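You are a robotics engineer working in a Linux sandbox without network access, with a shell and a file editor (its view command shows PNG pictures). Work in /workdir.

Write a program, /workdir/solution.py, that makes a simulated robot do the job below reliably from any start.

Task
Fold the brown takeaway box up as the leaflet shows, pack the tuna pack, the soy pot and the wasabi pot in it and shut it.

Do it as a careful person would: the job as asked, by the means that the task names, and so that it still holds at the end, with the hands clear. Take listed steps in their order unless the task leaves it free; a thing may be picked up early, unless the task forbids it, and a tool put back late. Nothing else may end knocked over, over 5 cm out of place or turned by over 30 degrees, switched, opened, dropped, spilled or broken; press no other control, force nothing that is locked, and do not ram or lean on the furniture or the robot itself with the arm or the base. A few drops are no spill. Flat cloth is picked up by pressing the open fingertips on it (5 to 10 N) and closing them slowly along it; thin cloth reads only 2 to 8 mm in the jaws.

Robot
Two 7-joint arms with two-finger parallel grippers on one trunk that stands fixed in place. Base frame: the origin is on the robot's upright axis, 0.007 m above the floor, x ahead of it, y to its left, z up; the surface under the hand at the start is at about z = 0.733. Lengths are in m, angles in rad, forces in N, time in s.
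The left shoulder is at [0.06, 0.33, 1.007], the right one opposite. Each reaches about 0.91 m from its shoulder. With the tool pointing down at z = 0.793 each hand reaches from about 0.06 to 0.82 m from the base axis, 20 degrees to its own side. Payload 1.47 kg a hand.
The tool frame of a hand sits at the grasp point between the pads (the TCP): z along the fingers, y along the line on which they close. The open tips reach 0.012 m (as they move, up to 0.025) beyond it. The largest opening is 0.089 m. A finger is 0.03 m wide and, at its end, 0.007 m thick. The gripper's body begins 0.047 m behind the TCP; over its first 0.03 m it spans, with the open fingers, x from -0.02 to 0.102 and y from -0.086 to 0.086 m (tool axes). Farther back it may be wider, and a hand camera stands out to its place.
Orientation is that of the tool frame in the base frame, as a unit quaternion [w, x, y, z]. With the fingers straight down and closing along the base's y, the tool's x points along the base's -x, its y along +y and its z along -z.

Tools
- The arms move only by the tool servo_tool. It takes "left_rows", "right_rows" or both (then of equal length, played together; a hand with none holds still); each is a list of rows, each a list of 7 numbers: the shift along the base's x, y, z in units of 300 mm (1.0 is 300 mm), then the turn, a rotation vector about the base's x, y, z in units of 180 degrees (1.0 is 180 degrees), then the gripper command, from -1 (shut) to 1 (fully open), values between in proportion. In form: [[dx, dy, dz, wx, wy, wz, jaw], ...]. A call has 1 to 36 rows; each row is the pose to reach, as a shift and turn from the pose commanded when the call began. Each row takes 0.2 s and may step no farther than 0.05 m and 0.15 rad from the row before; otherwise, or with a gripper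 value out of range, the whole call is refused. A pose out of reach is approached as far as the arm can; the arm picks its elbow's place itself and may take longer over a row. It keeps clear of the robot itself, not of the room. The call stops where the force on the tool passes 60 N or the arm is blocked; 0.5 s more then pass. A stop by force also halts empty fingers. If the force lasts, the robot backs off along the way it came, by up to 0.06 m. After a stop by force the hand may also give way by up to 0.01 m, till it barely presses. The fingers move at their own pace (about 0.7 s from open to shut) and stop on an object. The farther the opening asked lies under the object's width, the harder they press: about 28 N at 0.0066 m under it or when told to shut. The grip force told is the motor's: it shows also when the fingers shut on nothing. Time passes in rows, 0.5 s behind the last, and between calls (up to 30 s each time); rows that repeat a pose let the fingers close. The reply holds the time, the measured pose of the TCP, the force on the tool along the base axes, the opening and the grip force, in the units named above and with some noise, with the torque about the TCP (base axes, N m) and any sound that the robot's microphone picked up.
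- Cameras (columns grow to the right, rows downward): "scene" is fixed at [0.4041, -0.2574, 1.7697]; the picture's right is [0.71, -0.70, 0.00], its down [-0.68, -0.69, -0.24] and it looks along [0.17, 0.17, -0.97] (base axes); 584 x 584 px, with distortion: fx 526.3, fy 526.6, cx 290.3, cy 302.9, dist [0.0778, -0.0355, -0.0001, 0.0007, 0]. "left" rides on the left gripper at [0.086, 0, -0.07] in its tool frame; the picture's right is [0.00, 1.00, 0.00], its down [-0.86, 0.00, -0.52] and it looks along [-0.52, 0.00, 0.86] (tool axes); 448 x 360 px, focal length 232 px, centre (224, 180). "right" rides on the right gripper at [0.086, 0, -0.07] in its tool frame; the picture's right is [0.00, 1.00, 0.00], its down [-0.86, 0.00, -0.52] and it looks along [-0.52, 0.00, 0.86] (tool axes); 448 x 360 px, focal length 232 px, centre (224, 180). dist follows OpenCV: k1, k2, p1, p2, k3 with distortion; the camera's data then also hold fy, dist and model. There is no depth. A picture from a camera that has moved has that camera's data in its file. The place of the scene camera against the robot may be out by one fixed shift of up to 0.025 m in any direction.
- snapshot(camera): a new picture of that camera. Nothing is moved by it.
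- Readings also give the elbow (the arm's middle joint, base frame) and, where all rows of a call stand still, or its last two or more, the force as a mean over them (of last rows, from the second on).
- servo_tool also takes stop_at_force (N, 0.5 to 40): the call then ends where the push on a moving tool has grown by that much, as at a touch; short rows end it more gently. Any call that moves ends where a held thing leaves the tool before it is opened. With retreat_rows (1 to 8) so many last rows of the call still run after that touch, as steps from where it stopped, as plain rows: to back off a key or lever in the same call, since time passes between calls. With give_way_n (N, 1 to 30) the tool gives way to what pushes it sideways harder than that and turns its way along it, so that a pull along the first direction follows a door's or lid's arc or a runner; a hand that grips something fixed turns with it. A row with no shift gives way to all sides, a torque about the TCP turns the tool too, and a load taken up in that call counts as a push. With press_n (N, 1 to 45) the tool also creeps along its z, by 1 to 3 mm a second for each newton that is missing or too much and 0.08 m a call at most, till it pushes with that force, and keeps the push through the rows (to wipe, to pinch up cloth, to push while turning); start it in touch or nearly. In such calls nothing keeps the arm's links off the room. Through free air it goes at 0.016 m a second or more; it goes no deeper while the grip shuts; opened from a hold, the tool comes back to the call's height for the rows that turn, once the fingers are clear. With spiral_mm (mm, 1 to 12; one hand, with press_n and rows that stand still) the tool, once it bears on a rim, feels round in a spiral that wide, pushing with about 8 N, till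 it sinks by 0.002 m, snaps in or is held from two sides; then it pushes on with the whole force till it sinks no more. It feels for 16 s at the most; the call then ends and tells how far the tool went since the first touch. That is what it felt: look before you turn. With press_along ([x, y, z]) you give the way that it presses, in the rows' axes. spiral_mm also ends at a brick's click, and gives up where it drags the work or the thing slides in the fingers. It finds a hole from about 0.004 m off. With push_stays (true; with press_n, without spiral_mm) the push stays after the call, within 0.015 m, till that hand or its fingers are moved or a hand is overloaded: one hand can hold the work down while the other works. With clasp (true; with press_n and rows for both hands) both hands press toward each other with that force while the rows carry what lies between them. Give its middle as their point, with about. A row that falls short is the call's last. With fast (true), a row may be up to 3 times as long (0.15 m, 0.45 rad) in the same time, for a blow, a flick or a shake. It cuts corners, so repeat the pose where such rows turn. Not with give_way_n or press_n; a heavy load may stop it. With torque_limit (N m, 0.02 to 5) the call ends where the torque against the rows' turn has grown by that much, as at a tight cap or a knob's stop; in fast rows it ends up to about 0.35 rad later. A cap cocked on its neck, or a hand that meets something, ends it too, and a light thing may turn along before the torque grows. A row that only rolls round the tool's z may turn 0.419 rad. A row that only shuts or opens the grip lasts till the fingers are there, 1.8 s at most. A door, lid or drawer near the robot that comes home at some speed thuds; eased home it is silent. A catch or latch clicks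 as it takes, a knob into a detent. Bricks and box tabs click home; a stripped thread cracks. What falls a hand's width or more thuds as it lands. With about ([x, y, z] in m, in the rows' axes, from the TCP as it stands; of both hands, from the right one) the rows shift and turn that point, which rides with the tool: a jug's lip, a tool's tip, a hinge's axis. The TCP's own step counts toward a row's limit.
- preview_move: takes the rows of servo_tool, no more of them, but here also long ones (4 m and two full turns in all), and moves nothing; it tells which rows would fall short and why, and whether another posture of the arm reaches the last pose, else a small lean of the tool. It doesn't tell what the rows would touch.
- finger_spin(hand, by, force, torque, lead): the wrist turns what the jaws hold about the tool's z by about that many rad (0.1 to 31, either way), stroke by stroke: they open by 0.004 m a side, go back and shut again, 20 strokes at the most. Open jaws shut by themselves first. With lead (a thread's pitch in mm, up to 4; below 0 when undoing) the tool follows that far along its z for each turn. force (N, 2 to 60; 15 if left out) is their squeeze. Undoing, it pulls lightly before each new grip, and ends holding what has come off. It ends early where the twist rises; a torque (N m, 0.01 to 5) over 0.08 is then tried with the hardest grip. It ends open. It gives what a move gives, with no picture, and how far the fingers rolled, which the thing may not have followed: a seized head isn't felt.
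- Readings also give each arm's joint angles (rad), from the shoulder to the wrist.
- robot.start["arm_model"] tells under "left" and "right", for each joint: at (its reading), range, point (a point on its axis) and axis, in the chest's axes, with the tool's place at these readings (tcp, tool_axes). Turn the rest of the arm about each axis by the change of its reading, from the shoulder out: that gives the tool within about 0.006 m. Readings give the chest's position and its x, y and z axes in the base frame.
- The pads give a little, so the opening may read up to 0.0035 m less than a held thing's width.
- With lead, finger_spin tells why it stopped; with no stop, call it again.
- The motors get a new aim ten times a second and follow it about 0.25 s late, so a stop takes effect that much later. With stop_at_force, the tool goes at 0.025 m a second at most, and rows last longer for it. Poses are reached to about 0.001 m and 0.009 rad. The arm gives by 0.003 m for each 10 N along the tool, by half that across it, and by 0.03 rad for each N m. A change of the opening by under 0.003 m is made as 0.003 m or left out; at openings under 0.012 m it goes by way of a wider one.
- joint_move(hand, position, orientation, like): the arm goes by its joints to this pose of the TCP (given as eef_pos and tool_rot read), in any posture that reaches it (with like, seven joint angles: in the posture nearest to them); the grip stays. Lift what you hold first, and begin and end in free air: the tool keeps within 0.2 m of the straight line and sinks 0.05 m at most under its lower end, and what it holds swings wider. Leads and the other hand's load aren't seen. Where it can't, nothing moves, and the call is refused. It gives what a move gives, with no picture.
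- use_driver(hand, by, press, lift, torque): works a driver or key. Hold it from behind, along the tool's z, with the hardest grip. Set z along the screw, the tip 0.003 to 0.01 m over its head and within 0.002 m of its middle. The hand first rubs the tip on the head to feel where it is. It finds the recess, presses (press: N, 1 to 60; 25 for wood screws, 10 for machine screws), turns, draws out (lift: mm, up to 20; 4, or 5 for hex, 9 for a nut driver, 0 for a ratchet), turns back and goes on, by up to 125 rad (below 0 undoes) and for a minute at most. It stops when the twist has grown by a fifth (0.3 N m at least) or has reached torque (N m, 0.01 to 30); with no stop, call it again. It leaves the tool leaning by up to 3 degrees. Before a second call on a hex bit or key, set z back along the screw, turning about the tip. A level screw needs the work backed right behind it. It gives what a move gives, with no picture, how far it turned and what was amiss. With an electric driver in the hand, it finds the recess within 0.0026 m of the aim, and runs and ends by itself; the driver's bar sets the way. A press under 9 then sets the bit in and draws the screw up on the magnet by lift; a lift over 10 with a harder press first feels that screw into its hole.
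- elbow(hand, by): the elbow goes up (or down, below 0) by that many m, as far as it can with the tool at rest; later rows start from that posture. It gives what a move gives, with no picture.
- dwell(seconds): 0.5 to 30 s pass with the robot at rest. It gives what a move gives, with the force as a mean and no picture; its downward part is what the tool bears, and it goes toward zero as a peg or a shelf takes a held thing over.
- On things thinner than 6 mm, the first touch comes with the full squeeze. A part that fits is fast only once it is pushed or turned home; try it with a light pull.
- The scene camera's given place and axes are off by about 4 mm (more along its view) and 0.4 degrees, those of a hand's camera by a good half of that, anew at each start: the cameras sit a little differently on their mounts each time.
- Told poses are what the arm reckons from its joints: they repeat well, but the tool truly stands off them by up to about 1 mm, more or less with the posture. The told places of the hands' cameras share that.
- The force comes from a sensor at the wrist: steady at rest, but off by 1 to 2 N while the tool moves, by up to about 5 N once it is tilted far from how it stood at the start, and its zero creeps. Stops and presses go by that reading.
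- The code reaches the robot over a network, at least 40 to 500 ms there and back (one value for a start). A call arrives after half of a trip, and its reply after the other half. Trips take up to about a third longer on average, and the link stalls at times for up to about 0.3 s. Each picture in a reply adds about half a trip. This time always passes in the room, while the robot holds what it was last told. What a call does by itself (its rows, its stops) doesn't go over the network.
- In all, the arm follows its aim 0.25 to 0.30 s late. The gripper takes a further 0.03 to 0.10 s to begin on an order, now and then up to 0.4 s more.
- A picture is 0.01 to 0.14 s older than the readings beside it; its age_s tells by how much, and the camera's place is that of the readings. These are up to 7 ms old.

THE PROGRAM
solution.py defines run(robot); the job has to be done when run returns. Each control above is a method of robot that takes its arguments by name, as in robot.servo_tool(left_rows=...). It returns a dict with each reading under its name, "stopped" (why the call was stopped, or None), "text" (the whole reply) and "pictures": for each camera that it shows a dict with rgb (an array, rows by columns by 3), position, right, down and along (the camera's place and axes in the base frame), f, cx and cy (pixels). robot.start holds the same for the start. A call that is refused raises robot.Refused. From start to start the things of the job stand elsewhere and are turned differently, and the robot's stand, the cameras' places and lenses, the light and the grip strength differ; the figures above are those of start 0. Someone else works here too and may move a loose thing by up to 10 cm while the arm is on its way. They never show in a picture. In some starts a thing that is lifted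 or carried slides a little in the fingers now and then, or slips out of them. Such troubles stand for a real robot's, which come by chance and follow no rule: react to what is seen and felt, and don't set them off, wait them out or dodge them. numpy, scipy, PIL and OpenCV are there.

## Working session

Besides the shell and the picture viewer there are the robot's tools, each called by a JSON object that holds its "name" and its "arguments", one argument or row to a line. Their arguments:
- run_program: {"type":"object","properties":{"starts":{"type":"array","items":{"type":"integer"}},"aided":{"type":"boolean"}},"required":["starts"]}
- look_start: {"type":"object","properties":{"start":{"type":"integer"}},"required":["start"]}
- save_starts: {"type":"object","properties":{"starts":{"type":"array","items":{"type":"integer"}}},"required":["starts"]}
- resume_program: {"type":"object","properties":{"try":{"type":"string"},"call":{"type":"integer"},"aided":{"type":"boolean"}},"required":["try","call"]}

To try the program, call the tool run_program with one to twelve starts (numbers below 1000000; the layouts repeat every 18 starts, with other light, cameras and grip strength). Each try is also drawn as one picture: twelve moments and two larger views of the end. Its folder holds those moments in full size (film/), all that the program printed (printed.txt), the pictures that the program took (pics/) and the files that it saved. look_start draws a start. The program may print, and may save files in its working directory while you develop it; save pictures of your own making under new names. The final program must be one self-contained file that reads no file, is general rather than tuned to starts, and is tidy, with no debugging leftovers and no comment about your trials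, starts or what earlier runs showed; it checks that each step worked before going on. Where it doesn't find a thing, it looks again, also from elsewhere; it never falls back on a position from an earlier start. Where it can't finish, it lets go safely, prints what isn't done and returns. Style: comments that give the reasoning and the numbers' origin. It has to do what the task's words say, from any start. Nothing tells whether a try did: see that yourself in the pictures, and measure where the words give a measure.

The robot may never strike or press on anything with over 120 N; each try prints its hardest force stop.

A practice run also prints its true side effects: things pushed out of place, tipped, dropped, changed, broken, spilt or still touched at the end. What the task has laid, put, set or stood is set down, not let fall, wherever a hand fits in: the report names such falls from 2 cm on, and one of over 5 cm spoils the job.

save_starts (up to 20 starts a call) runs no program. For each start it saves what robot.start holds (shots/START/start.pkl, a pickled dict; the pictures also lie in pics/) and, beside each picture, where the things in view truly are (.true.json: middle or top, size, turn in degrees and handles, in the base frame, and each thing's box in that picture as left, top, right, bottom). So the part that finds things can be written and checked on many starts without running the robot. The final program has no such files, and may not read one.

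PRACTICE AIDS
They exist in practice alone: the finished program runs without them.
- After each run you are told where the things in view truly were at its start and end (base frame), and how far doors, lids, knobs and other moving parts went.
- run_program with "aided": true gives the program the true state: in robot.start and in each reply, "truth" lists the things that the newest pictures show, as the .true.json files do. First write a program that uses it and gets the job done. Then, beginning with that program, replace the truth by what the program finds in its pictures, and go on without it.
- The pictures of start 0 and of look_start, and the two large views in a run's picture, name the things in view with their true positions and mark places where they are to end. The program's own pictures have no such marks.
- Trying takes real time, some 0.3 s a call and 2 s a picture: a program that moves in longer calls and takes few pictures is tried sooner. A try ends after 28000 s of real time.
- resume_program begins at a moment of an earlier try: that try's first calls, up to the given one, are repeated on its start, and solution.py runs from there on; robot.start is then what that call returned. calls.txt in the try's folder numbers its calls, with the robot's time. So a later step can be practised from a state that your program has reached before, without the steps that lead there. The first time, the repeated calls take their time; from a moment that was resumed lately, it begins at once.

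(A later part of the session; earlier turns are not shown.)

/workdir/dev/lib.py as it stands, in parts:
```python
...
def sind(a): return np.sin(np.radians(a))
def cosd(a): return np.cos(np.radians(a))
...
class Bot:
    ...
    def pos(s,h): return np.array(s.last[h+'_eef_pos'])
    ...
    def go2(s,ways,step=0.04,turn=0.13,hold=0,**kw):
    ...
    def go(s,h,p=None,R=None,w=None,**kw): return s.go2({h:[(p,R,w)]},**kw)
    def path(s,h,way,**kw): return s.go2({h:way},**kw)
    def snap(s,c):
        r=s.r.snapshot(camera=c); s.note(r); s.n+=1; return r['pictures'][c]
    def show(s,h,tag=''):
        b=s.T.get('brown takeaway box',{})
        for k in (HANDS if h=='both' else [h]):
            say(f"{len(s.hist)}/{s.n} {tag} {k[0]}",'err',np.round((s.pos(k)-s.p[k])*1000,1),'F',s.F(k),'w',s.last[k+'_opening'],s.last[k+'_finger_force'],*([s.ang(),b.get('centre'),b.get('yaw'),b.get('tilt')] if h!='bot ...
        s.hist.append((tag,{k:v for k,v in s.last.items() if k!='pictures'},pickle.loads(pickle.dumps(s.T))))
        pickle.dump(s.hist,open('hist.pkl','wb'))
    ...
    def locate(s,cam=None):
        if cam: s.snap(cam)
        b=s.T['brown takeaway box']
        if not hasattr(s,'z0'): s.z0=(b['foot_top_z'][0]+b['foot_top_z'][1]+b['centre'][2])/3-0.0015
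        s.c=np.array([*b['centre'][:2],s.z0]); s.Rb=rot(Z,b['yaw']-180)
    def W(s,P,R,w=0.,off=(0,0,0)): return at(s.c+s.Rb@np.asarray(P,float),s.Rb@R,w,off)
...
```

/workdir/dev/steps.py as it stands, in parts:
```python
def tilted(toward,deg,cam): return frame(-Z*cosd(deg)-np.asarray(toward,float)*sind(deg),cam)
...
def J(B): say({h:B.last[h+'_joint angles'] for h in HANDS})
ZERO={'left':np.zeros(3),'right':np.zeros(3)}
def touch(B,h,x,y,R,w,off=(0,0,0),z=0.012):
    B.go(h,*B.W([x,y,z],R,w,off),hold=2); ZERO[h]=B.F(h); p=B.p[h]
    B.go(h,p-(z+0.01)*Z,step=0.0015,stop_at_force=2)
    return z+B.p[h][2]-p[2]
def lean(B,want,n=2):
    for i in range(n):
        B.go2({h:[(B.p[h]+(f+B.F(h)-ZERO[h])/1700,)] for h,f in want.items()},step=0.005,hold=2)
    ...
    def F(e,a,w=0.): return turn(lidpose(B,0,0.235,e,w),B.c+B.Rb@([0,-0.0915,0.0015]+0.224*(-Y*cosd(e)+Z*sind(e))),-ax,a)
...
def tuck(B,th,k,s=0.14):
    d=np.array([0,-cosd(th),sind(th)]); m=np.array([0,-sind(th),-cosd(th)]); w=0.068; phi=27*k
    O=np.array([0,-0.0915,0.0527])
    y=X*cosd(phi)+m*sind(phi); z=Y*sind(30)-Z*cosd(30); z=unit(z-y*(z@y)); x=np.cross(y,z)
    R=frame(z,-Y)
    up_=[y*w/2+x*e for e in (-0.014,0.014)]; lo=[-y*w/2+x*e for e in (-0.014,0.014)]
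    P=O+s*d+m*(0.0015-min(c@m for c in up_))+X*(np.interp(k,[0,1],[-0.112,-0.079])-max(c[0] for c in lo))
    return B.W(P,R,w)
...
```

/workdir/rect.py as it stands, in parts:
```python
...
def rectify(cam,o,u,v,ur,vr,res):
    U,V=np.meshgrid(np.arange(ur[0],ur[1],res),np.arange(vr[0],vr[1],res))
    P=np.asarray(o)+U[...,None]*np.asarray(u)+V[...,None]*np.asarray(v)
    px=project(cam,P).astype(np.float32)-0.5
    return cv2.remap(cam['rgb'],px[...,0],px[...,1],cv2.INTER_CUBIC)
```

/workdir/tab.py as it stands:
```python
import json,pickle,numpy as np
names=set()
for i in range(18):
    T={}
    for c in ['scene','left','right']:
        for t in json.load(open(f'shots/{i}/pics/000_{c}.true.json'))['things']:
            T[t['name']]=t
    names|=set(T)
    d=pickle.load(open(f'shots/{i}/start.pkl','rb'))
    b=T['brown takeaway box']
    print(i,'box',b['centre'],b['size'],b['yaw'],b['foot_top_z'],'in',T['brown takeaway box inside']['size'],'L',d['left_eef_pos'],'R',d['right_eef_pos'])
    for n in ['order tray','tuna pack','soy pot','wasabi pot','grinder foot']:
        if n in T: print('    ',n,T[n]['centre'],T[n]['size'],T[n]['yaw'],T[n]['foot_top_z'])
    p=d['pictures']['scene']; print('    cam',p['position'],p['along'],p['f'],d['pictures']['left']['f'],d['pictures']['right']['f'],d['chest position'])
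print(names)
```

View /workdir/v/m.png

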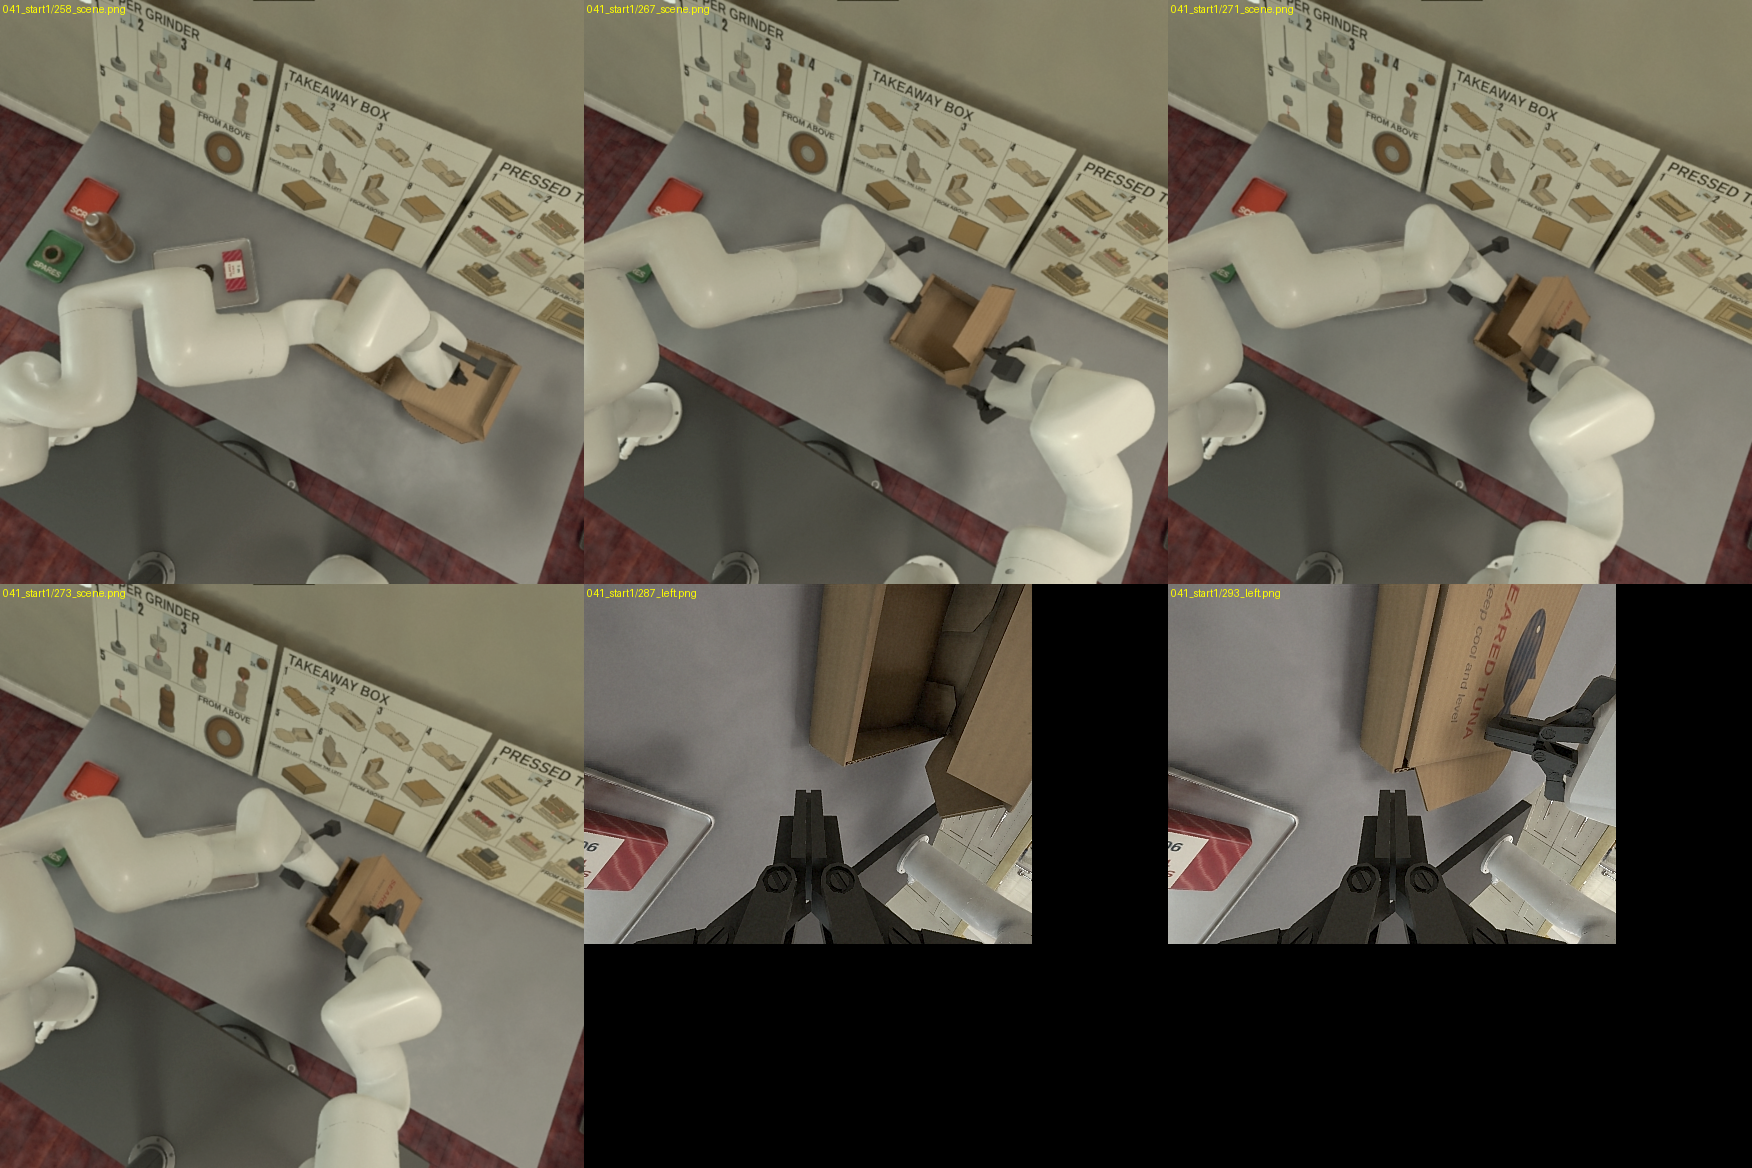

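```bash
cd /workdir && cat > dev/e12.py <<'E'
def run(robot):
    B=Bot(robot); B.snap('scene'); B.z0=0.7442
    B.locate(); R=tilted(Y,35,X); off=(0,np.sign(R[:,1]@Y)*0.007,0)
    B.path('left',[B.W([0,0.088,0.14],R)]); touch(B,'left',0,0.088,R,0.,off,z=0.065); lean(B,{'left':-25*Z}); B.locate()
    RT=tilted(-Y,30,-Y)
    def P(y,z): return B.W([-0.078,y,z],RT,0.068,(-0.014,0,0))
    def O(e): return P(-0.0915-0.208*cosd(e)-0.0015,0.0015+0.208*sind(e))
    B.path('right',[P(-0.36,0.2),P(-0.34,0.06)]+[O(e) for e in np.linspace(15,90,10)],step=0.025); B.show('both','up')
    for th,k in ((100,0),(102,.5),(104,.8),(104,1),(115,1),(125,1),(135,1),(145,1),(155,1)):
        B.go('right',*tuck(B,th,k,np.interp(th,[90,130],[0.15,0.13])),step=0.012); B.snap('scene'); B.show('right','tuck %d'%th)
    J(B)
    B.go('right',B.p['right']-0.01*X+0.002*Z,step=0.005); B.go('right',B.p['right']+0.06*Z-0.04*Y,step=0.02); B.snap('scene'); B.show('right','let go')
E
cat dev/lib.py dev/steps.py dev/e12.py > solution.py
```

```text
(no output)
```

{"name": "resume_program", "arguments": {
  "try": "041_start1",
  "call": 211,
  "aided": true
}}

```text
start 1: the program ran to its end; ended at 547 s after 29 calls; force stops 0; side effects: takeaway roll is still touched; takeaway inner is still touched; takeaway right dust is still touched; picture: runs/042_start1/film.png
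truly, at the start (base frame, m): brown takeaway box middle [0.523, -0.13, 0.746], turned 177.0 degrees; tuna pack middle [0.501, 0.191, 0.758], turned 39.0 degrees; brown takeaway box inside top [0.523, -0.132, 0.747], turned 177.0 degrees; soy pot middle [0.457, 0.244, 0.759], turned 39.0 degrees; wasabi pot middle [0.412, 0.3, 0.759], turned 39.0 degrees; grinder nut middle [0.415, 0.442, 0.911], turned -87.0 degrees; grinder head middle [0.415, 0.442, 0.88], turned -87.0 degrees; brown takeaway box right side middle [0.411, -0.125, 0.746], turned to 0.0 degrees (shut 90.0, open 0.0); grinder barrel middle [0.415, 0.442, 0.816], turned -87.0 degrees; brown takeaway box right back ear middle [0.406, -0.241, 0.746], turned to 0.1 degrees (shut 90.0, open 0.0); brown takeaway box back wall middle [0.518, -0.247, 0.746], turned to 0.0 degrees (shut 90.0, open 0.0); brown takeaway box right front ear middle [0.417, -0.007, 0.746], turned to -0.0 degrees (shut 90.0, open 0.0); order tray middle [0.457, 0.244, 0.748], turned 39.0 degrees; brown takeaway box front wall middle [0.529, -0.013, 0.746], turned to 0.1 degrees (shut 90.0, open 0.0); grinder foot middle [0.415, 0.442, 0.828], turned -87.0 degrees; brown takeaway box wall top middle [0.531, 0.016, 0.746], turned to 0.0 degrees (shut 90.0, open 0.0)
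truly, at the end (base frame, m): brown takeaway box middle [0.522, -0.126, 0.746], turned 178.0 degrees; tuna pack middle [0.501, 0.191, 0.758], turned 39.0 degrees; brown takeaway box inside top [0.522, -0.128, 0.748], turned 178.0 degrees; brown takeaway box wall top middle [0.525, -0.038, 0.797], turned to 94.5 degrees (shut 90.0, open 0.0); brown takeaway box front wall middle [0.525, -0.034, 0.772], turned to 89.6 degrees (shut 90.0, open 0.0); brown takeaway box inner wall middle [0.525, -0.042, 0.771], turned to 84.7 degrees (shut 90.0, open 0.0); brown takeaway box right lid wing middle [0.421, -0.151, 0.852], turned to 25.9 degrees (shut 90.0, open 0.0); brown takeaway box lid flap middle [0.523, -0.088, 0.898], turned to 96.6 degrees (shut 90.0, open 0.0); brown takeaway box lid middle [0.52, -0.164, 0.856], turned to 57.0 degrees (shut 90.0, open 0.0); brown takeaway box left side middle [0.608, -0.13, 0.772], turned to 89.8 degrees (shut 90.0, open 0.0); brown takeaway box right side middle [0.435, -0.123, 0.772], turned to 89.8 degrees (shut 90.0, open 0.0); brown takeaway box left lid wing middle [0.601, -0.151, 0.843], turned to 95.5 degrees (shut 90.0, open 0.0); brown takeaway box right back ear middle [0.46, -0.211, 0.772], turned to 91.6 degrees (shut 90.0, open 0.0); brown takeaway box back wall middle [0.518, -0.222, 0.771], turned to 79.7 degrees (shut 90.0, open 0.0); box leaflet middle [0.805, 0.044, 0.877], turned -86.0 degrees; order tray middle [0.457, 0.244, 0.748], turned 39.0 degrees
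truly, parts that move: brown takeaway box right side turns from 90 (shut) to 0 (open) degrees: 0 at the start, 0 to 89.9 on the way, 89.8 at the end; brown takeaway box right back ear turns from 90 (shut) to 0 (open) degrees: 0.1 at the start, 0.1 to 156.4 on the way, 91.6 at the end; brown takeaway box back wall turns from 90 (shut) to 0 (open) degrees: 0 at the start, -0.5 to 91.2 on the way, 79.7 at the end; brown takeaway box right front ear turns from 90 (shut) to 0 (open) degrees: -0 at the start, -0 to -0 on the way, -0 at the end; brown takeaway box front wall turns from 90 (shut) to 0 (open) degrees: 0.1 at the start, 0.1 to 90.5 on the way, 89.6 at the end; brown takeaway box wall top turns from 90 (shut) to 0 (open) degrees: 0 at the start, 0 to 94.5 on the way, 94.5 at the end; brown takeaway box left back ear turns from 90 (shut) to 0 (open) degrees: 81.3 at the start, 81.3 to 158.9 on the way, 93 at the end; brown takeaway box inner wall turns from 90 (shut) to 0 (open) degrees: 99.2 at the start, 84.6 to 99.2 on the way, 84.7 at the end
```

```bash
cd /workdir && ./L2
```

```text
runs/042_start1
0/8 up l err [ 4.7 -2.6 15.4] F [ 0.7 -0.5 22.5] w 0.0 21.7
0/8 up r err [-0.2 -0.5 -0.2] F [ 0.1 -0.2 -0.1] w 0.0676 0.1 bw=85 llw=96 l=7 lf=96 rlw=51 [0.522, -0.126, 0.746] 178.0 0
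1/10 tuck 100 r err [-0.6  0.1 -0.5] F [ 0.1 -0.1  0.3] w 0.0676 0.4 bw=90 llw=96 l=10 lf=96 rlw=51 [0.522, -0.126, 0.746] 178.0 0
2/12 tuck 102 r err [-0.  -1.  -0.1] F [-0.4 -0.3  0.1] w 0.0676 0.0 bw=90 llw=96 l=13 lf=96 rlw=51 [0.522, -0.126, 0.747] 178.0 0
3/14 tuck 104 r err [-0.6 -0.7  0.2] F [-0.5 -0.3  0.1] w 0.0676 0.2 bw=90 llw=96 l=17 lf=96 rlw=51 [0.522, -0.126, 0.747] 178.0 0
4/16 tuck 104 r err [-0.7 -0.2 -0.5] F [-0.2 -0.2 -0.2] w 0.0676 0.1 bw=90 llw=96 l=18 lf=96 rlw=51 [0.522, -0.126, 0.747] 178.0 0
5/18 tuck 115 r err [-0.7 -0.6 -0.3] F [-2.1  0.1  0.7] w 0.068 1.2 bw=90 llw~96 l=31 lf=96 rlw=51 [0.522, -0.126, 0.746] 178.0 0
6/20 tuck 125 r err [-0.8 -0.2  0.2] F [-1.9  0.6  0.9] w 0.068 0.3 bw=90 llw~96 l=44 lf=96 rlw=51 [0.522, -0.126, 0.746] 178.0 0
7/22 tuck 135 r err [-2.2 -0.2  0.7] F [-5.6 -0.9  4.7] w 0.0689 2.8 bw=91 llw~96 l=54 lf=96 rlw=35 [0.522, -0.126, 0.746] 178.0 0
8/24 tuck 145 r err [-1.5 -2.1 -0.5] F [-3.9 -2.3  4.1] w 0.0685 1.4 bw=91 llw~96 l=67 lf=98 rlw=18 [0.522, -0.126, 0.746] 178.0 0
9/26 tuck 155 r err [-0.9 -0.8 -0.6] F [-2.2 -0.1  2.1] w 0.0689 1.1 bw=91 llw~96 l=75 lf~110 rlw=7 [0.522, -0.126, 0.746] 178.0 0
{'left': [0.747, 0.487, -0.244, 1.955, 1.148, 0.714, -0.396], 'right': [-0.024, 0.035, 0.632, 2.466, 2.066, 0.093, 0.03]}
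10/29 let go r err [-0.6 -1.  -0.7] F [-0.9  1.  -0.2] w 0.0676 0.4 bw=80 llw~96 l=57 lf=97 rlw=26 [0.522, -0.126, 0.746] 178.0 0
```

```bash
cd /workdir && sed -i 's/    R=frame(z,-Y)$/    R=frame(z,-x*np.sign(x[1]))/' dev/steps.py && grep -n 'R=frame(z' dev/steps.py && cat dev/lib.py dev/steps.py dev/e12.py > solution.py
```

```text
175:    R=frame(z,-x*np.sign(x[1]))
```

{"name": "resume_program", "arguments": {
  "try": "041_start1",
  "call": 211,
  "aided": true
}}

```text
start 1: the program ran to its end; ended at 549 s after 29 calls; force stops 1, the hardest at 73 N; side effects: takeaway right dust is still touched; picture: runs/043_start1/film.png
truly, at the start (base frame, m): brown takeaway box middle [0.523, -0.13, 0.746], turned 177.0 degrees; tuna pack middle [0.501, 0.191, 0.758], turned 39.0 degrees; brown takeaway box inside top [0.523, -0.132, 0.747], turned 177.0 degrees; soy pot middle [0.457, 0.244, 0.759], turned 39.0 degrees; wasabi pot middle [0.412, 0.3, 0.759], turned 39.0 degrees; grinder nut middle [0.415, 0.442, 0.911], turned -87.0 degrees; grinder head middle [0.415, 0.442, 0.88], turned -87.0 degrees; brown takeaway box right side middle [0.411, -0.125, 0.746], turned to 0.0 degrees (shut 90.0, open 0.0); grinder barrel middle [0.415, 0.442, 0.816], turned -87.0 degrees; brown takeaway box right back ear middle [0.406, -0.241, 0.746], turned to 0.1 degrees (shut 90.0, open 0.0); brown takeaway box back wall middle [0.518, -0.247, 0.746], turned to 0.0 degrees (shut 90.0, open 0.0); brown takeaway box right front ear middle [0.417, -0.007, 0.746], turned to -0.0 degrees (shut 90.0, open 0.0); order tray middle [0.457, 0.244, 0.748], turned 39.0 degrees; brown takeaway box front wall middle [0.529, -0.013, 0.746], turned to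 0.1 degrees (shut 90.0, open 0.0); grinder foot middle [0.415, 0.442, 0.828], turned -87.0 degrees; brown takeaway box wall top middle [0.531, 0.016, 0.746], turned to 0.0 degrees (shut 90.0, open 0.0)
truly, at the end (base frame, m): brown takeaway box middle [0.568, 0.021, 0.746], turned 173.0 degrees; tuna pack middle [0.501, 0.191, 0.758], turned 39.0 degrees; soy pot middle [0.457, 0.244, 0.759], turned 39.0 degrees; wasabi pot middle [0.412, 0.3, 0.759], turned 39.0 degrees; brown takeaway box right back ear middle [0.5, -0.059, 0.771], turned to 91.4 degrees (shut 90.0, open 0.0); brown takeaway box lid flap middle [0.547, -0.15, 0.949], turned to 96.2 degrees (shut 90.0, open 0.0); brown takeaway box back wall middle [0.555, -0.087, 0.765], turned to 47.8 degrees (shut 90.0, open 0.0); brown takeaway box right side middle [0.483, 0.031, 0.772], turned to 91.5 degrees (shut 90.0, open 0.0); brown takeaway box right lid wing middle [0.456, -0.113, 0.873], turned to 50.9 degrees (shut 90.0, open 0.0); brown takeaway box left back ear middle [0.615, -0.072, 0.772], turned to 92.8 degrees (shut 90.0, open 0.0); brown takeaway box lid middle [0.549, -0.137, 0.864], turned to 19.5 degrees (shut 90.0, open 0.0); brown takeaway box left side middle [0.654, 0.01, 0.772], turned to 89.9 degrees (shut 90.0, open 0.0); brown takeaway box wall top middle [0.579, 0.109, 0.797], turned to 94.8 degrees (shut 90.0, open 0.0); brown takeaway box inner wall middle [0.578, 0.105, 0.771], turned to 84.4 degrees (shut 90.0, open 0.0); brown takeaway box left lid wing middle [0.63, -0.13, 0.875], turned to 95.4 degrees (shut 90.0, open 0.0); box leaflet middle [0.805, 0.044, 0.877], turned -86.0 degrees
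truly, parts that move: brown takeaway box right side turns from 90 (shut) to 0 (open) degrees: 0 at the start, 0 to 91.5 on the way, 91.5 at the end; brown takeaway box right back ear turns from 90 (shut) to 0 (open) degrees: 0.1 at the start, 0.1 to 97 on the way, 91.4 at the end; brown takeaway box back wall turns from 90 (shut) to 0 (open) degrees: 0 at the start, 0 to 90.8 on the way, 47.8 at the end; brown takeaway box right front ear turns from 90 (shut) to 0 (open) degrees: -0 at the start, -0 to -0 on the way, -0 at the end; brown takeaway box front wall turns from 90 (shut) to 0 (open) degrees: 0.1 at the start, 0.1 to 90.5 on the way, 89.5 at the end; brown takeaway box wall top turns from 90 (shut) to 0 (open) degrees: 0 at the start, 0 to 94.8 on the way, 94.8 at the end; brown takeaway box lid flap turns from 90 (shut) to 0 (open) degrees: 96.2 at the start, 96.2 to 96.2 on the way, 96.2 at the end; brown takeaway box lid turns from 90 (shut) to 0 (open) degrees: -0.6 at the start, -0.6 to 40.1 on the way, 19.5 at the end
```

```bash
cd /workdir && ./L2
```

```text
runs/043_start1
0/8 up l err [ 4.  -2.6 15.5] F [-1.1 -0.4 23. ] w 0.0 21.6
0/8 up r err [-0.8 -0.3  0. ] F [ 0.  -0.1 -0.2] w 0.0676 0.3 bw=85 llw=96 l=7 lf=96 rlw=51 [0.522, -0.126, 0.746] 178.0 0
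1/10 tuck 100 r err [-1.3 -0.1 -0.2] F [ 0.  -0.3 -0.1] w 0.0676 0.3 bw=90 llw=96 l=10 lf=96 rlw=51 [0.522, -0.126, 0.746] 178.0 0
2/12 tuck 102 r err [-1.2 -0.6  0.7] F [-0.3 -0.3  0. ] w 0.0676 0.2 bw=90 llw=96 l=11 lf=96 rlw=51 [0.522, -0.126, 0.746] 178.0 0
3/14 tuck 104 r err [-2.3 -0.4 -0.3] F [-4.5  0.1  0.2] w 0.0685 2.1 bw=90 llw=96 l=15 lf=96 rlw=74 [0.522, -0.126, 0.746] 178.0 0
4/16 tuck 104 r err [-3.2  0.2 -0.8] F [-5.7 -0.4  0.2] w 0.0685 2.3 bw=90 llw=96 l=18 lf=96 rlw=81 [0.525, -0.128, 0.747] 179.0 1
5/18 tuck 115 r err [-2.6  0.  -0.1] F [-5.4  0.2  0.6] w 0.0685 2.8 bw=90 llw=96 l=30 lf=96 rlw=82 [0.525, -0.128, 0.746] 179.0 0
6/20 tuck 125 r err [-2.5  0.5  0.2] F [-4.7  1.4  1.6] w 0.0685 3.1 bw=90 llw=96 l=39 lf=96 rlw=83 [0.525, -0.128, 0.746] 179.0 0
7/22 tuck 135 r err [-1.2 -3.7  8.1] F [-8.5 -7.1 13.8] w 0.0712 9.2 bw=91 llw=96 l=40 lf=96 rlw=87 [0.526, -0.128, 0.748] 179.0 2
8/24 tuck 145 r err [ 5.8 -8.5 20.9] F [ -3.9 -15.9  33.3] w 0.0871 25.7 bw=91 llw=96 l=40 lf=96 rlw=88 [0.526, -0.127, 0.752] 179.0 4
   ! 25 ['stopped in row 2 (right hand): the force on the tool passed its limit at 73 N (the readings are from after the stop); the commanded pose is now the measured one']
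9/26 tuck 155 r err [0. 0. 0.] F [ 0.1  1.3 -0.5] w 0.068 0.6 bw=91 llw=96 l=35 lf=96 rlw=55 [0.56, -0.081, 0.746] -171.0 0
{'left': [0.744, 0.492, -0.246, 1.951, 1.14, 0.716, -0.396], 'right': [-0.08, -0.115, 0.656, 2.522, 1.963, 0.143, 0.443]}
10/29 let go r err [-0.9  0.8 -0.4] F [-0.8  1.3 -0.6] w 0.068 0.1 bw=48 llw=95 l=20 lf=96 rlw=51 [0.568, 0.021, 0.746] 173.0 0
```

```bash
cd /workdir && sed -i 's/\[-0.112,-0.079\]/[-0.112,-0.071]/; s/phi=27\*k/phi=30*k/' dev/steps.py && cat > dev/e12.py <<'E'
def run(robot):
    B=Bot(robot); B.snap('scene'); B.z0=0.7442
    B.locate(); R=tilted(Y,35,X); off=(0,np.sign(R[:,1]@Y)*0.007,0)
    B.path('left',[B.W([0,0.088,0.14],R)]); touch(B,'left',0,0.088,R,0.,off,z=0.065); lean(B,{'left':-25*Z}); B.locate()
    RT=tilted(-Y,30,-Y)
    def P(y,z): return B.W([-0.078,y,z],RT,0.068,(-0.014,0,0))
    def O(e): return P(-0.0915-0.208*cosd(e)-0.0015,0.0015+0.208*sind(e))
    B.path('right',[P(-0.36,0.2),P(-0.34,0.06)]+[O(e) for e in np.linspace(15,90,10)],step=0.025); B.show('both','up')
    for th,k in ((100,0),(102,.5),(104,.8),(104,1),(115,1),(125,1),(135,1),(145,1),(155,1)):
        B.go('right',*tuck(B,th,k,np.interp(th,[90,130],[0.15,0.13])),step=0.012); B.snap('scene'); B.show('right','tuck %d'%th)
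        if np.linalg.norm(B.F('right'))>14: return
    J(B)
    B.go('right',B.p['right']-0.015*X+0.002*Z,step=0.005); B.go('right',B.p['right']+0.06*Z-0.04*Y,step=0.02); B.snap('scene'); B.show('right','let go')
    B.go2({'left':[B.W([0,0.09,0.06],R,0.,off),B.W([0,0.2,0.1],R,0.)],'right':[(B.p['right']+0.05*Z,),B.W([0,0.02,0.2],RH,0.)]}); B.show('right','left away')
    def Q(a,r=0.14): return B.W([0,-0.0915+r*sind(a),0.0527+r*cosd(a)+0.0015],RH,0.,(0.014*np.sign(a-70),0,0))
    for a in (60,75,85,90):
        B.go('right',*Q(a),step=0.01); B.snap('left'); B.show('right','lid %d'%a)
    ZERO['right']=np.zeros(3); B.go('right',B.p['right']-0.008*Z,step=0.003,hold=20); B.show('right','pressed')
    B.go('right',B.pos('right')+0.15*Z,step=0.015,hold=5); B.snap('left'); B.show('right','off')
    for i in range(3): B.r.dwell(seconds=20); B.snap('right'); B.show('right','later')
E
cat dev/lib.py dev/steps.py dev/e12.py > solution.py
```

```text
(no output)
```

{"name": "resume_program", "arguments": {
  "try": "041_start1",
  "call": 211,
  "aided": true
}}

```text
start 1: the program ran to its end; ended at 632 s after 47 calls; force stops 0; side effects: none; picture: runs/044_start1/film.png
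truly, at the start (base frame, m): brown takeaway box middle [0.523, -0.13, 0.746], turned 177.0 degrees; tuna pack middle [0.501, 0.191, 0.758], turned 39.0 degrees; brown takeaway box inside top [0.523, -0.132, 0.747], turned 177.0 degrees; soy pot middle [0.457, 0.244, 0.759], turned 39.0 degrees; wasabi pot middle [0.412, 0.3, 0.759], turned 39.0 degrees; grinder nut middle [0.415, 0.442, 0.911], turned -87.0 degrees; grinder head middle [0.415, 0.442, 0.88], turned -87.0 degrees; brown takeaway box right side middle [0.411, -0.125, 0.746], turned to 0.0 degrees (shut 90.0, open 0.0); grinder barrel middle [0.415, 0.442, 0.816], turned -87.0 degrees; brown takeaway box right back ear middle [0.406, -0.241, 0.746], turned to 0.1 degrees (shut 90.0, open 0.0); brown takeaway box back wall middle [0.518, -0.247, 0.746], turned to 0.0 degrees (shut 90.0, open 0.0); brown takeaway box right front ear middle [0.417, -0.007, 0.746], turned to -0.0 degrees (shut 90.0, open 0.0); order tray middle [0.457, 0.244, 0.748], turned 39.0 degrees; brown takeaway box front wall middle [0.529, -0.013, 0.746], turned to 0.1 degrees (shut 90.0, open 0.0); grinder foot middle [0.415, 0.442, 0.828], turned -87.0 degrees; brown takeaway box wall top middle [0.531, 0.016, 0.746], turned to 0.0 degrees (shut 90.0, open 0.0)
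truly, at the end (base frame, m): brown takeaway box middle [0.53, -0.103, 0.746], turned -180.0 degrees; tuna pack middle [0.501, 0.191, 0.758], turned 39.0 degrees; brown takeaway box inside top [0.53, -0.105, 0.748], turned -180.0 degrees; soy pot middle [0.457, 0.244, 0.759], turned 39.0 degrees; wasabi pot middle [0.412, 0.3, 0.759], turned 39.0 degrees; brown takeaway box wall top middle [0.53, -0.015, 0.797], turned to 94.8 degrees (shut 90.0, open 0.0); brown takeaway box front wall middle [0.53, -0.012, 0.772], turned to 89.5 degrees (shut 90.0, open 0.0); brown takeaway box inner wall middle [0.53, -0.019, 0.771], turned to 84.3 degrees (shut 90.0, open 0.0); brown takeaway box lid middle [0.53, -0.108, 0.794], turned to 91.8 degrees (shut 90.0, open 0.0); order tray middle [0.457, 0.244, 0.748], turned 39.0 degrees; brown takeaway box right lid wing middle [0.448, -0.106, 0.773], turned to 87.9 degrees (shut 90.0, open 0.0); brown takeaway box right side middle [0.444, -0.104, 0.772], turned to 89.8 degrees (shut 90.0, open 0.0); brown takeaway box left lid wing middle [0.61, -0.105, 0.774], turned to 95.5 degrees (shut 90.0, open 0.0); brown takeaway box left side middle [0.617, -0.103, 0.772], turned to 89.9 degrees (shut 90.0, open 0.0); brown takeaway box back wall middle [0.531, -0.195, 0.772], turned to 90.5 degrees (shut 90.0, open 0.0); brown takeaway box left back ear middle [0.589, -0.19, 0.772], turned to 92.4 degrees (shut 90.0, open 0.0)
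truly, parts that move: brown takeaway box right side turns from 90 (shut) to 0 (open) degrees: 0 at the start, 0 to 89.8 on the way, 89.8 at the end; brown takeaway box right back ear turns from 90 (shut) to 0 (open) degrees: 0.1 at the start, 0.1 to 91.1 on the way, 91 at the end; brown takeaway box back wall turns from 90 (shut) to 0 (open) degrees: 0 at the start, 0 to 90.5 on the way, 90.5 at the end; brown takeaway box right front ear turns from 90 (shut) to 0 (open) degrees: -0 at the start, -0 to -0 on the way, -0 at the end; brown takeaway box front wall turns from 90 (shut) to 0 (open) degrees: 0.1 at the start, 0.1 to 90.4 on the way, 89.5 at the end; brown takeaway box wall top turns from 90 (shut) to 0 (open) degrees: 0 at the start, 0 to 94.8 on the way, 94.8 at the end; brown takeaway box lid flap turns from 90 (shut) to 0 (open) degrees: 96.2 at the start, 96.1 to 96.7 on the way, 96.1 at the end; brown takeaway box lid turns from 90 (shut) to 0 (open) degrees: -0.6 at the start, -0.6 to 91.8 on the way, 91.8 at the end
```

```bash
cd /workdir && ./L2
```

```text
runs/044_start1
0/8 up l err [ 4.4 -2.7 15.4] F [-1.2 -0.3 23.2] w 0.0 21.1
0/8 up r err [-0.7 -0.   0. ] F [ 0.  -0.1 -0.2] w 0.0676 0.3 bw=85 llw=96 l=7 lf=96 rlw=51 [0.522, -0.126, 0.746] 178.0 0
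1/10 tuck 100 r err [-0.9  0.2 -0.3] F [ 0.  -0.3 -0.2] w 0.0676 0.1 bw=90 llw=96 l=10 lf=96 rlw=51 [0.522, -0.126, 0.746] 178.0 0
2/12 tuck 102 r err [-1.9 -0.5  0.1] F [-2.4  0.  -0.1] w 0.068 0.7 bw=90 llw=96 l=12 lf=96 rlw=56 [0.522, -0.126, 0.746] 178.0 0
3/14 tuck 104 r err [-2.6 -0.  -0.2] F [-5.9 -0.3  0.3] w 0.0689 3.0 bw=90 llw=96 l=17 lf=96 rlw=80 [0.525, -0.128, 0.747] 179.0 1
4/16 tuck 104 r err [-3.1 -0.1  0.1] F [-6.8 -0.1  0.8] w 0.0689 3.3 bw=90 llw=96 l=20 lf=96 rlw=87 [0.53, -0.13, 0.749] -178.0 2
5/18 tuck 115 r err [-2.8  0.4 -0. ] F [-7.1  0.3  1. ] w 0.0689 3.7 bw=90 llw=96 l=32 lf=96 rlw=90 [0.53, -0.13, 0.748] -178.0 1
6/20 tuck 125 r err [-2.8  0.6 -0.1] F [-6.9  0.7  0.9] w 0.0689 3.4 bw=90 llw=96 l=42 lf=96 rlw=92 [0.531, -0.13, 0.747] -178.0 1
7/22 tuck 135 r err [-3.1  0.6 -0.2] F [-6.8  0.9  0.9] w 0.0689 3.3 bw=90 llw=96 l=52 lf=96 rlw=93 [0.531, -0.13, 0.746] -178.0 0
8/24 tuck 145 r err [-3.4  0.4 -1.3] F [-7.1  1.   0.8] w 0.0689 3.2 bw=90 llw=96 l=62 lf=96 rlw=94 [0.531, -0.13, 0.747] -178.0 1
9/26 tuck 155 r err [-2.3  0.4 -0.5] F [-5.5  0.4  1.7] w 0.0685 2.2 bw=90 llw=96 l=67 lf=97 rlw=94 [0.531, -0.13, 0.748] -178.0 1
{'left': [0.745, 0.49, -0.243, 1.95, 1.155, 0.714, -0.407], 'right': [-0.061, 0.07, 0.641, 2.414, 2.386, 0.084, -0.103]}
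10/29 let go r err [-1.3 -0.8  0. ] F [-0.7  1.  -0.1] w 0.0676 0.0 bw=90 llw=96 l=67 lf=96 rlw=88 [0.531, -0.129, 0.748] -178.0 1
11/30 left away r err [-0.7 -0.  -0.3] F [-0.4 -0.1 -0.2] w 0.0 22.2 bw=89 llw=96 l=62 lf=96 rlw=88 [0.531, -0.129, 0.746] -178.0 0
12/32 lid 60 r err [-1.1 -0.3 -0.1] F [-0.3  0.2  0.6] w 0.0 22.7 bw=89 llw=96 l=62 lf=96 rlw=88 [0.531, -0.129, 0.746] -178.0 0
13/34 lid 75 r err [-0.5 -0.5  0.2] F [-0.3  0.   0.6] w 0.0 23.0 bw=90 llw=96 l=72 lf=96 rlw=88 [0.53, -0.103, 0.746] -180.0 0
14/36 lid 85 r err [-0.6 -0.7 -0.2] F [ 0.2 -0.2  1.1] w 0.0 21.9 bw=90 llw=96 l=84 lf=96 rlw=88 [0.53, -0.103, 0.746] -180.0 0
15/38 lid 90 r err [-0.5 -0.4  0.6] F [-0.2  0.5  1.7] w 0.0 22.0 bw=90 llw=96 l=89 lf=96 rlw=88 [0.53, -0.103, 0.746] -180.0 0
16/39 pressed r err [-0.4 -0.4  3.5] F [-3.1 -1.2  8.6] w 0.0 21.4 bw=90 llw=96 l=92 lf=96 rlw=88 [0.53, -0.103, 0.746] -180.0 0
17/41 off r err [-0.9 -0.4 -0.2] F [-0.2  0.4  0. ] w 0.0 22.3 bw=90 llw=96 l=92 lf=96 rlw=88 [0.53, -0.103, 0.746] -180.0 0
18/42 later r err [-0.9 -0.4 -0.2] F [-0.2  0.4  0. ] w 0.0 22.3 bw=90 llw=96 l=92 lf=96 rlw=88 [0.53, -0.103, 0.746] -180.0 0
19/43 later r err [-0.9 -0.4 -0.2] F [-0.2  0.4  0. ] w 0.0 22.3 bw=90 llw=96 l=92 lf=96 rlw=88 [0.53, -0.103, 0.746] -180.0 0
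20/44 later r err [-0.9 -0.4 -0.2] F [-0.2  0.4  0. ] w 0.0 22.3 bw=90 llw=96 l=92 lf=96 rlw=88 [0.53, -0.103, 0.746] -180.0 0
```

View /workdir/runs/044_start1/film.png

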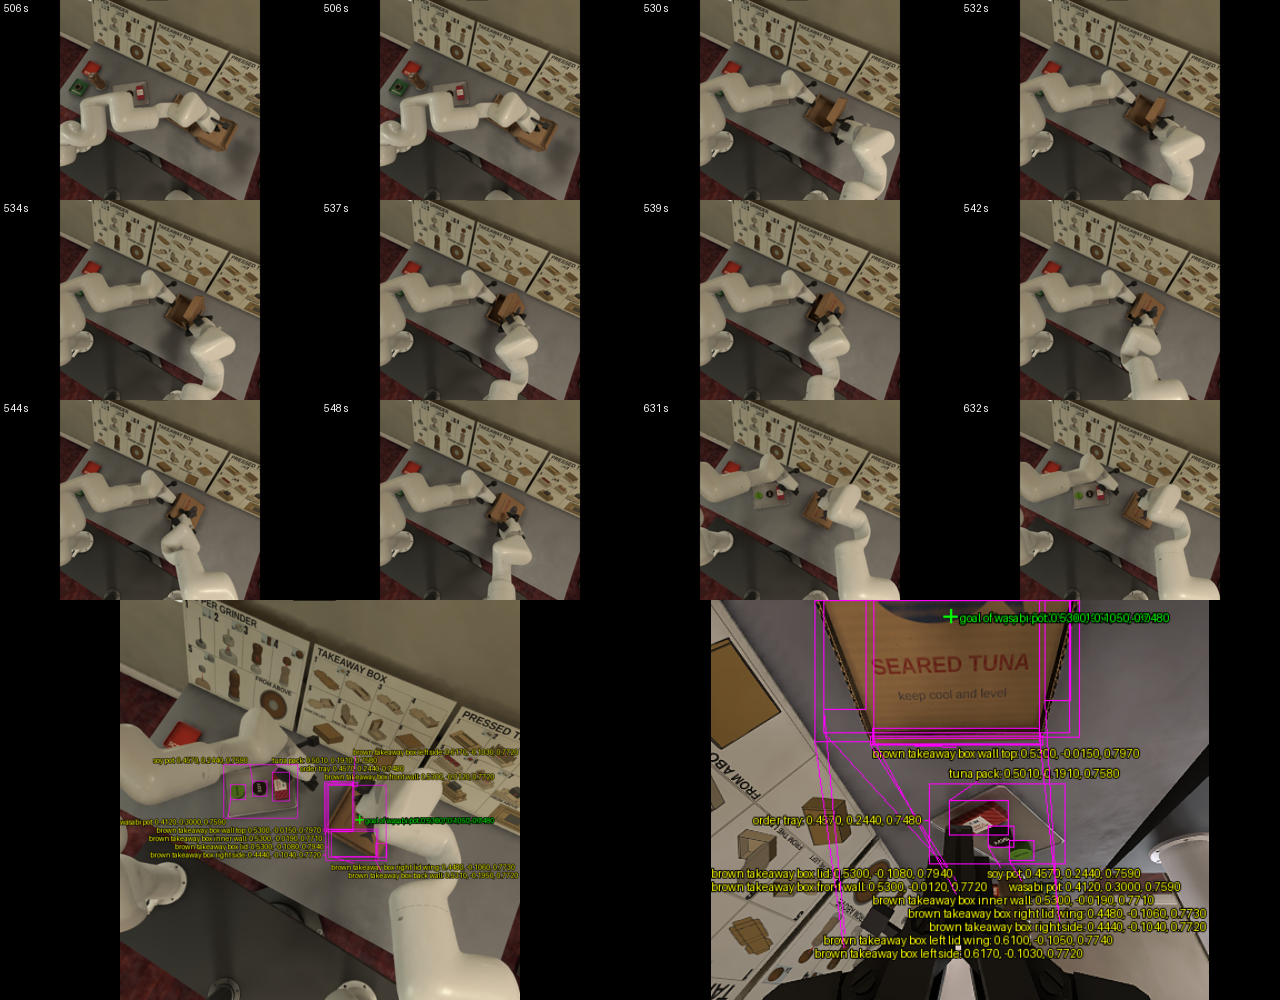

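```bash
cd /workdir
cat kin.py rect.py; python3 tab.py 2>/dev/null | head -30
```

```text
import pickle,numpy as np
from scipy.spatial.transform import Rotation as Rot
from scipy.optimize import least_squares
S=pickle.load(open('/workdir/shots/1/start.pkl','rb'))
M=S['arm_model']
C=np.array(S['chest position'])
def fk(h,q,pts=False):
    m=M[h]; R=np.eye(3); t=np.zeros(3); P=[]
    for ax,at,p,a in zip(m['axis'],m['at'],m['point'],q):
        r=Rot.from_rotvec(np.array(ax)/np.linalg.norm(ax)*(a-at)).as_matrix(); p=np.array(p)
        P.append(C+t+R@p)
        t=t+R@(p-r@p); R=R@r
    p=C+t+R@np.array(m['tcp']); Rt=R@Rot.from_matrix(np.array(m['tool_axes']).T).as_matrix()
    return (p,Rt,P) if pts else (p,Rt)
def ik(h,p,R,q0=None):
    m=M[h]; q0=np.array(m['at']) if q0 is None else np.array(q0)
    lo,hi=np.array(m['range']).T
    def f(q):
        a,b=fk(h,q); return np.r_[a-p,0.2*Rot.from_matrix(b@R.T).as_rotvec(),1e-4*(q-q0)]
    r=least_squares(f,np.clip(q0,lo+1e-3,hi-1e-3),bounds=(lo,hi)); return r.x,np.linalg.norm(r.fun[:6])
import numpy as np, cv2
def project(cam,P):
    P=np.asarray(P,float); d=P-np.asarray(cam['position'])
    z=d@np.asarray(cam['along']); x=d@np.asarray(cam['right'])/z; y=d@np.asarray(cam['down'])/z
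    if 'dist' in cam:
        k1,k2,p1,p2,k3=cam['dist']; r2=x*x+y*y; g=1+r2*(k1+r2*(k2+r2*k3))
        x,y=x*g+2*p1*x*y+p2*(r2+2*x*x), y*g+p1*(r2+2*y*y)+2*p2*x*y
    return np.stack([cam['cx']+cam['f']*x, cam['cy']+cam.get('fy',cam['f'])*y],-1)
def rectify(cam,o,u,v,ur,vr,res):
    U,V=np.meshgrid(np.arange(ur[0],ur[1],res),np.arange(vr[0],vr[1],res))
    P=np.asarray(o)+U[...,None]*np.asarray(u)+V[...,None]*np.asarray(v)
    px=project(cam,P).astype(np.float32)-0.5
    return cv2.remap(cam['rgb'],px[...,0],px[...,1],cv2.INTER_CUBIC)
0 box [0.651, -0.216, 0.735] [0.173, 0.183, 0.003] 171.0 [0.733, 0.736] in [0.146, 0.146] L [0.4294, 0.1726, 1.0373] R [0.4131, -0.2089, 1.0718]
     order tray [0.578, 0.136, 0.737] [0.151, 0.257, 0.008] -7.0 [0.733, 0.742]
     tuna pack [0.569, 0.059, 0.747] [0.106, 0.051, 0.02] -7.0 [0.737, 0.757]
     soy pot [0.578, 0.136, 0.747] [0.046, 0.046, 0.02] -7.0 [0.737, 0.757]
     wasabi pot [0.587, 0.215, 0.747] [0.046, 0.046, 0.02] -7.0 [0.737, 0.757]
     grinder foot [0.561, 0.351, 0.815] [0.068, 0.068, 0.164] -85.0 [0.733, 0.897]
    cam [ 0.4041 -0.2574  1.7697] [ 0.1671  0.1694 -0.9713] 526.3 231.6 231.6 [-0.0, -0.0001, 1.0071]
1 box [0.523, -0.13, 0.746] [0.173, 0.183, 0.003] 177.0 [0.744, 0.747] in [0.146, 0.146] L [0.4392, 0.3044, 1.029] R [0.4412, -0.1394, 0.9927]
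     order tray [0.457, 0.244, 0.748] [0.161, 0.23, 0.008] 39.0 [0.744, 0.752]
     tuna pack [0.501, 0.191, 0.758] [0.095, 0.046, 0.02] 39.0 [0.748, 0.768]
     soy pot [0.457, 0.244, 0.759] [0.048, 0.048, 0.021] 39.0 [0.748, 0.769]
     wasabi pot [0.412, 0.3, 0.759] [0.048, 0.048, 0.021] 39.0 [0.748, 0.769]
     grinder foot [0.415, 0.442, 0.828] [0.069, 0.069, 0.168] -87.0 [0.744, 0.912]
    cam [ 0.2703 -0.0983  1.8024] [ 0.2162  0.1258 -0.9682] 478.0 231.6 231.6 [-0.0, 0.0001, 1.007]
2 box [0.525, -0.243, 0.745] [0.173, 0.183, 0.003] 120.0 [0.743, 0.746] in [0.146, 0.146] L [0.4291, 0.175, 1.0111] R [0.4236, -0.1868, 1.0819]
     order tray [0.532, 0.174, 0.747] [0.146, 0.247, 0.008] -129.0 [0.743, 0.751]
     tuna pack [0.475, 0.22, 0.757] [0.108, 0.052, 0.02] -129.0 [0.747, 0.767]
     soy pot [0.532, 0.174, 0.758] [0.042, 0.042, 0.021] -129.0 [0.747, 0.768]
     wasabi pot [0.593, 0.126, 0.758] [0.042, 0.042, 0.021] -129.0 [0.747, 0.768]
     grinder foot [0.593, 0.416, 0.825] [0.068, 0.068, 0.164] -97.0 [0.743, 0.908]
    cam [0.4327 0.2188 1.74  ] [ 0.0975 -0.2489 -0.9636] 537.1 231.6 231.6 [-0.0001, -0.0, 1.007]
3 box [0.624, -0.213, 0.733] [0.173, 0.183, 0.003] 170.0 [0.731, 0.734] in [0.146, 0.146] L [0.4456, 0.1249, 1.059] R [0.4293, -0.1732, 1.0468]
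     order tray [0.516, 0.118, 0.735] [0.159, 0.253, 0.008] 154.0 [0.731, 0.739]
     tuna pack [0.55, 0.186, 0.745] [0.096, 0.046, 0.019] 154.0 [0.735, 0.754]
     soy pot [0.516, 0.118, 0.747] [0.048, 0.048, 0.023] 154.0 [0.735, 0.758]
     wasabi pot [0.482, 0.047, 0.747] [0.048, 0.048, 0.023] 154.0 [0.735, 0.758]
     grinder foot [0.486, 0.323, 0.809] [0.064, 0.064, 0.156] -83.0 [0.731, 0.887]
    cam [ 0.3884 -0.1236  1.7669] [ 0.1357  0.0055 -0.9907] 534.7 231.6 231.6 [-0.0001, 0.0, 1.007]
4 box [0.471, -0.328, 0.741] [0.173, 0.183, 0.003] 141.0 [0.739, 0.742] in [0.146, 0.146] L [0.3872, 0.0578, 1.0718] R [0.384, -0.2581, 1.0821]
     order tray [0.555, 0.078, 0.743] [0.144, 0.232, 0.008] 121.0 [0.739, 0.747]
```

```bash
cd /workdir && cat > t_out.py <<'E'
import pickle,json,numpy as np,cv2
from rect import *
ims=[]
for s in range(18):
    S=pickle.load(open(f'shots/{s}/start.pkl','rb'))
    T=json.load(open(f'shots/{s}/pics/000_scene.true.json'))['things']
    b=[t for t in T if t['name']=='brown takeaway box']
    if not b:
        T=json.load(open(f'shots/{s}/pics/000_right.true.json'))['things']; b=[t for t in T if t['name']=='brown takeaway box']
    b=b[0]
    a=np.radians(b['yaw']-180); ex=np.array([np.cos(a),np.sin(a),0]); ey=np.array([-np.sin(a),np.cos(a),0])
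    im=rectify(S['pictures']['right'],np.array(b['centre'])+[0,0,.0015],-ey,-ex,(-0.22,0.38),(-0.15,0.15),0.001)
    cv2.putText(im,str(s),(5,20),0,0.7,(0,255,0),2); ims.append(im)
    if s==0: print({k:v for k,v in S['pictures']['right'].items() if k!='rgb'}); print({k:v for k,v in S['pictures']['scene'].items() if k!='rgb'})
cv2.imwrite('v/m.png',np.vstack([np.hstack(ims[i:i+3]) for i in range(0,18,3)])[...,::-1])
E
python3 t_out.py
```

```text
{'position': array([ 0.3278, -0.2095,  1.1407]), 'right': array([1.1e-03, 1.0e+00, 2.0e-04]), 'down': array([ 0.8548, -0.0011,  0.519 ]), 'along': array([ 5.190e-01, -4.000e-04, -8.548e-01]), 'f': 231.6, 'cx': 224.0, 'cy': 180.0, 'age_s': 0.03}
{'position': array([ 0.4041, -0.2574,  1.7697]), 'right': array([ 0.712 , -0.7021,  0.    ]), 'down': array([-0.682 , -0.6916, -0.238 ]), 'along': array([ 0.1671,  0.1694, -0.9713]), 'f': 526.3, 'cx': 290.3, 'cy': 302.9, 'fy': 526.6, 'dist': array([ 0.0778, -0.0355, -0.0001,  0.0007,  0.    ]), 'model': 'radial', 'age_s': 0.092}
```

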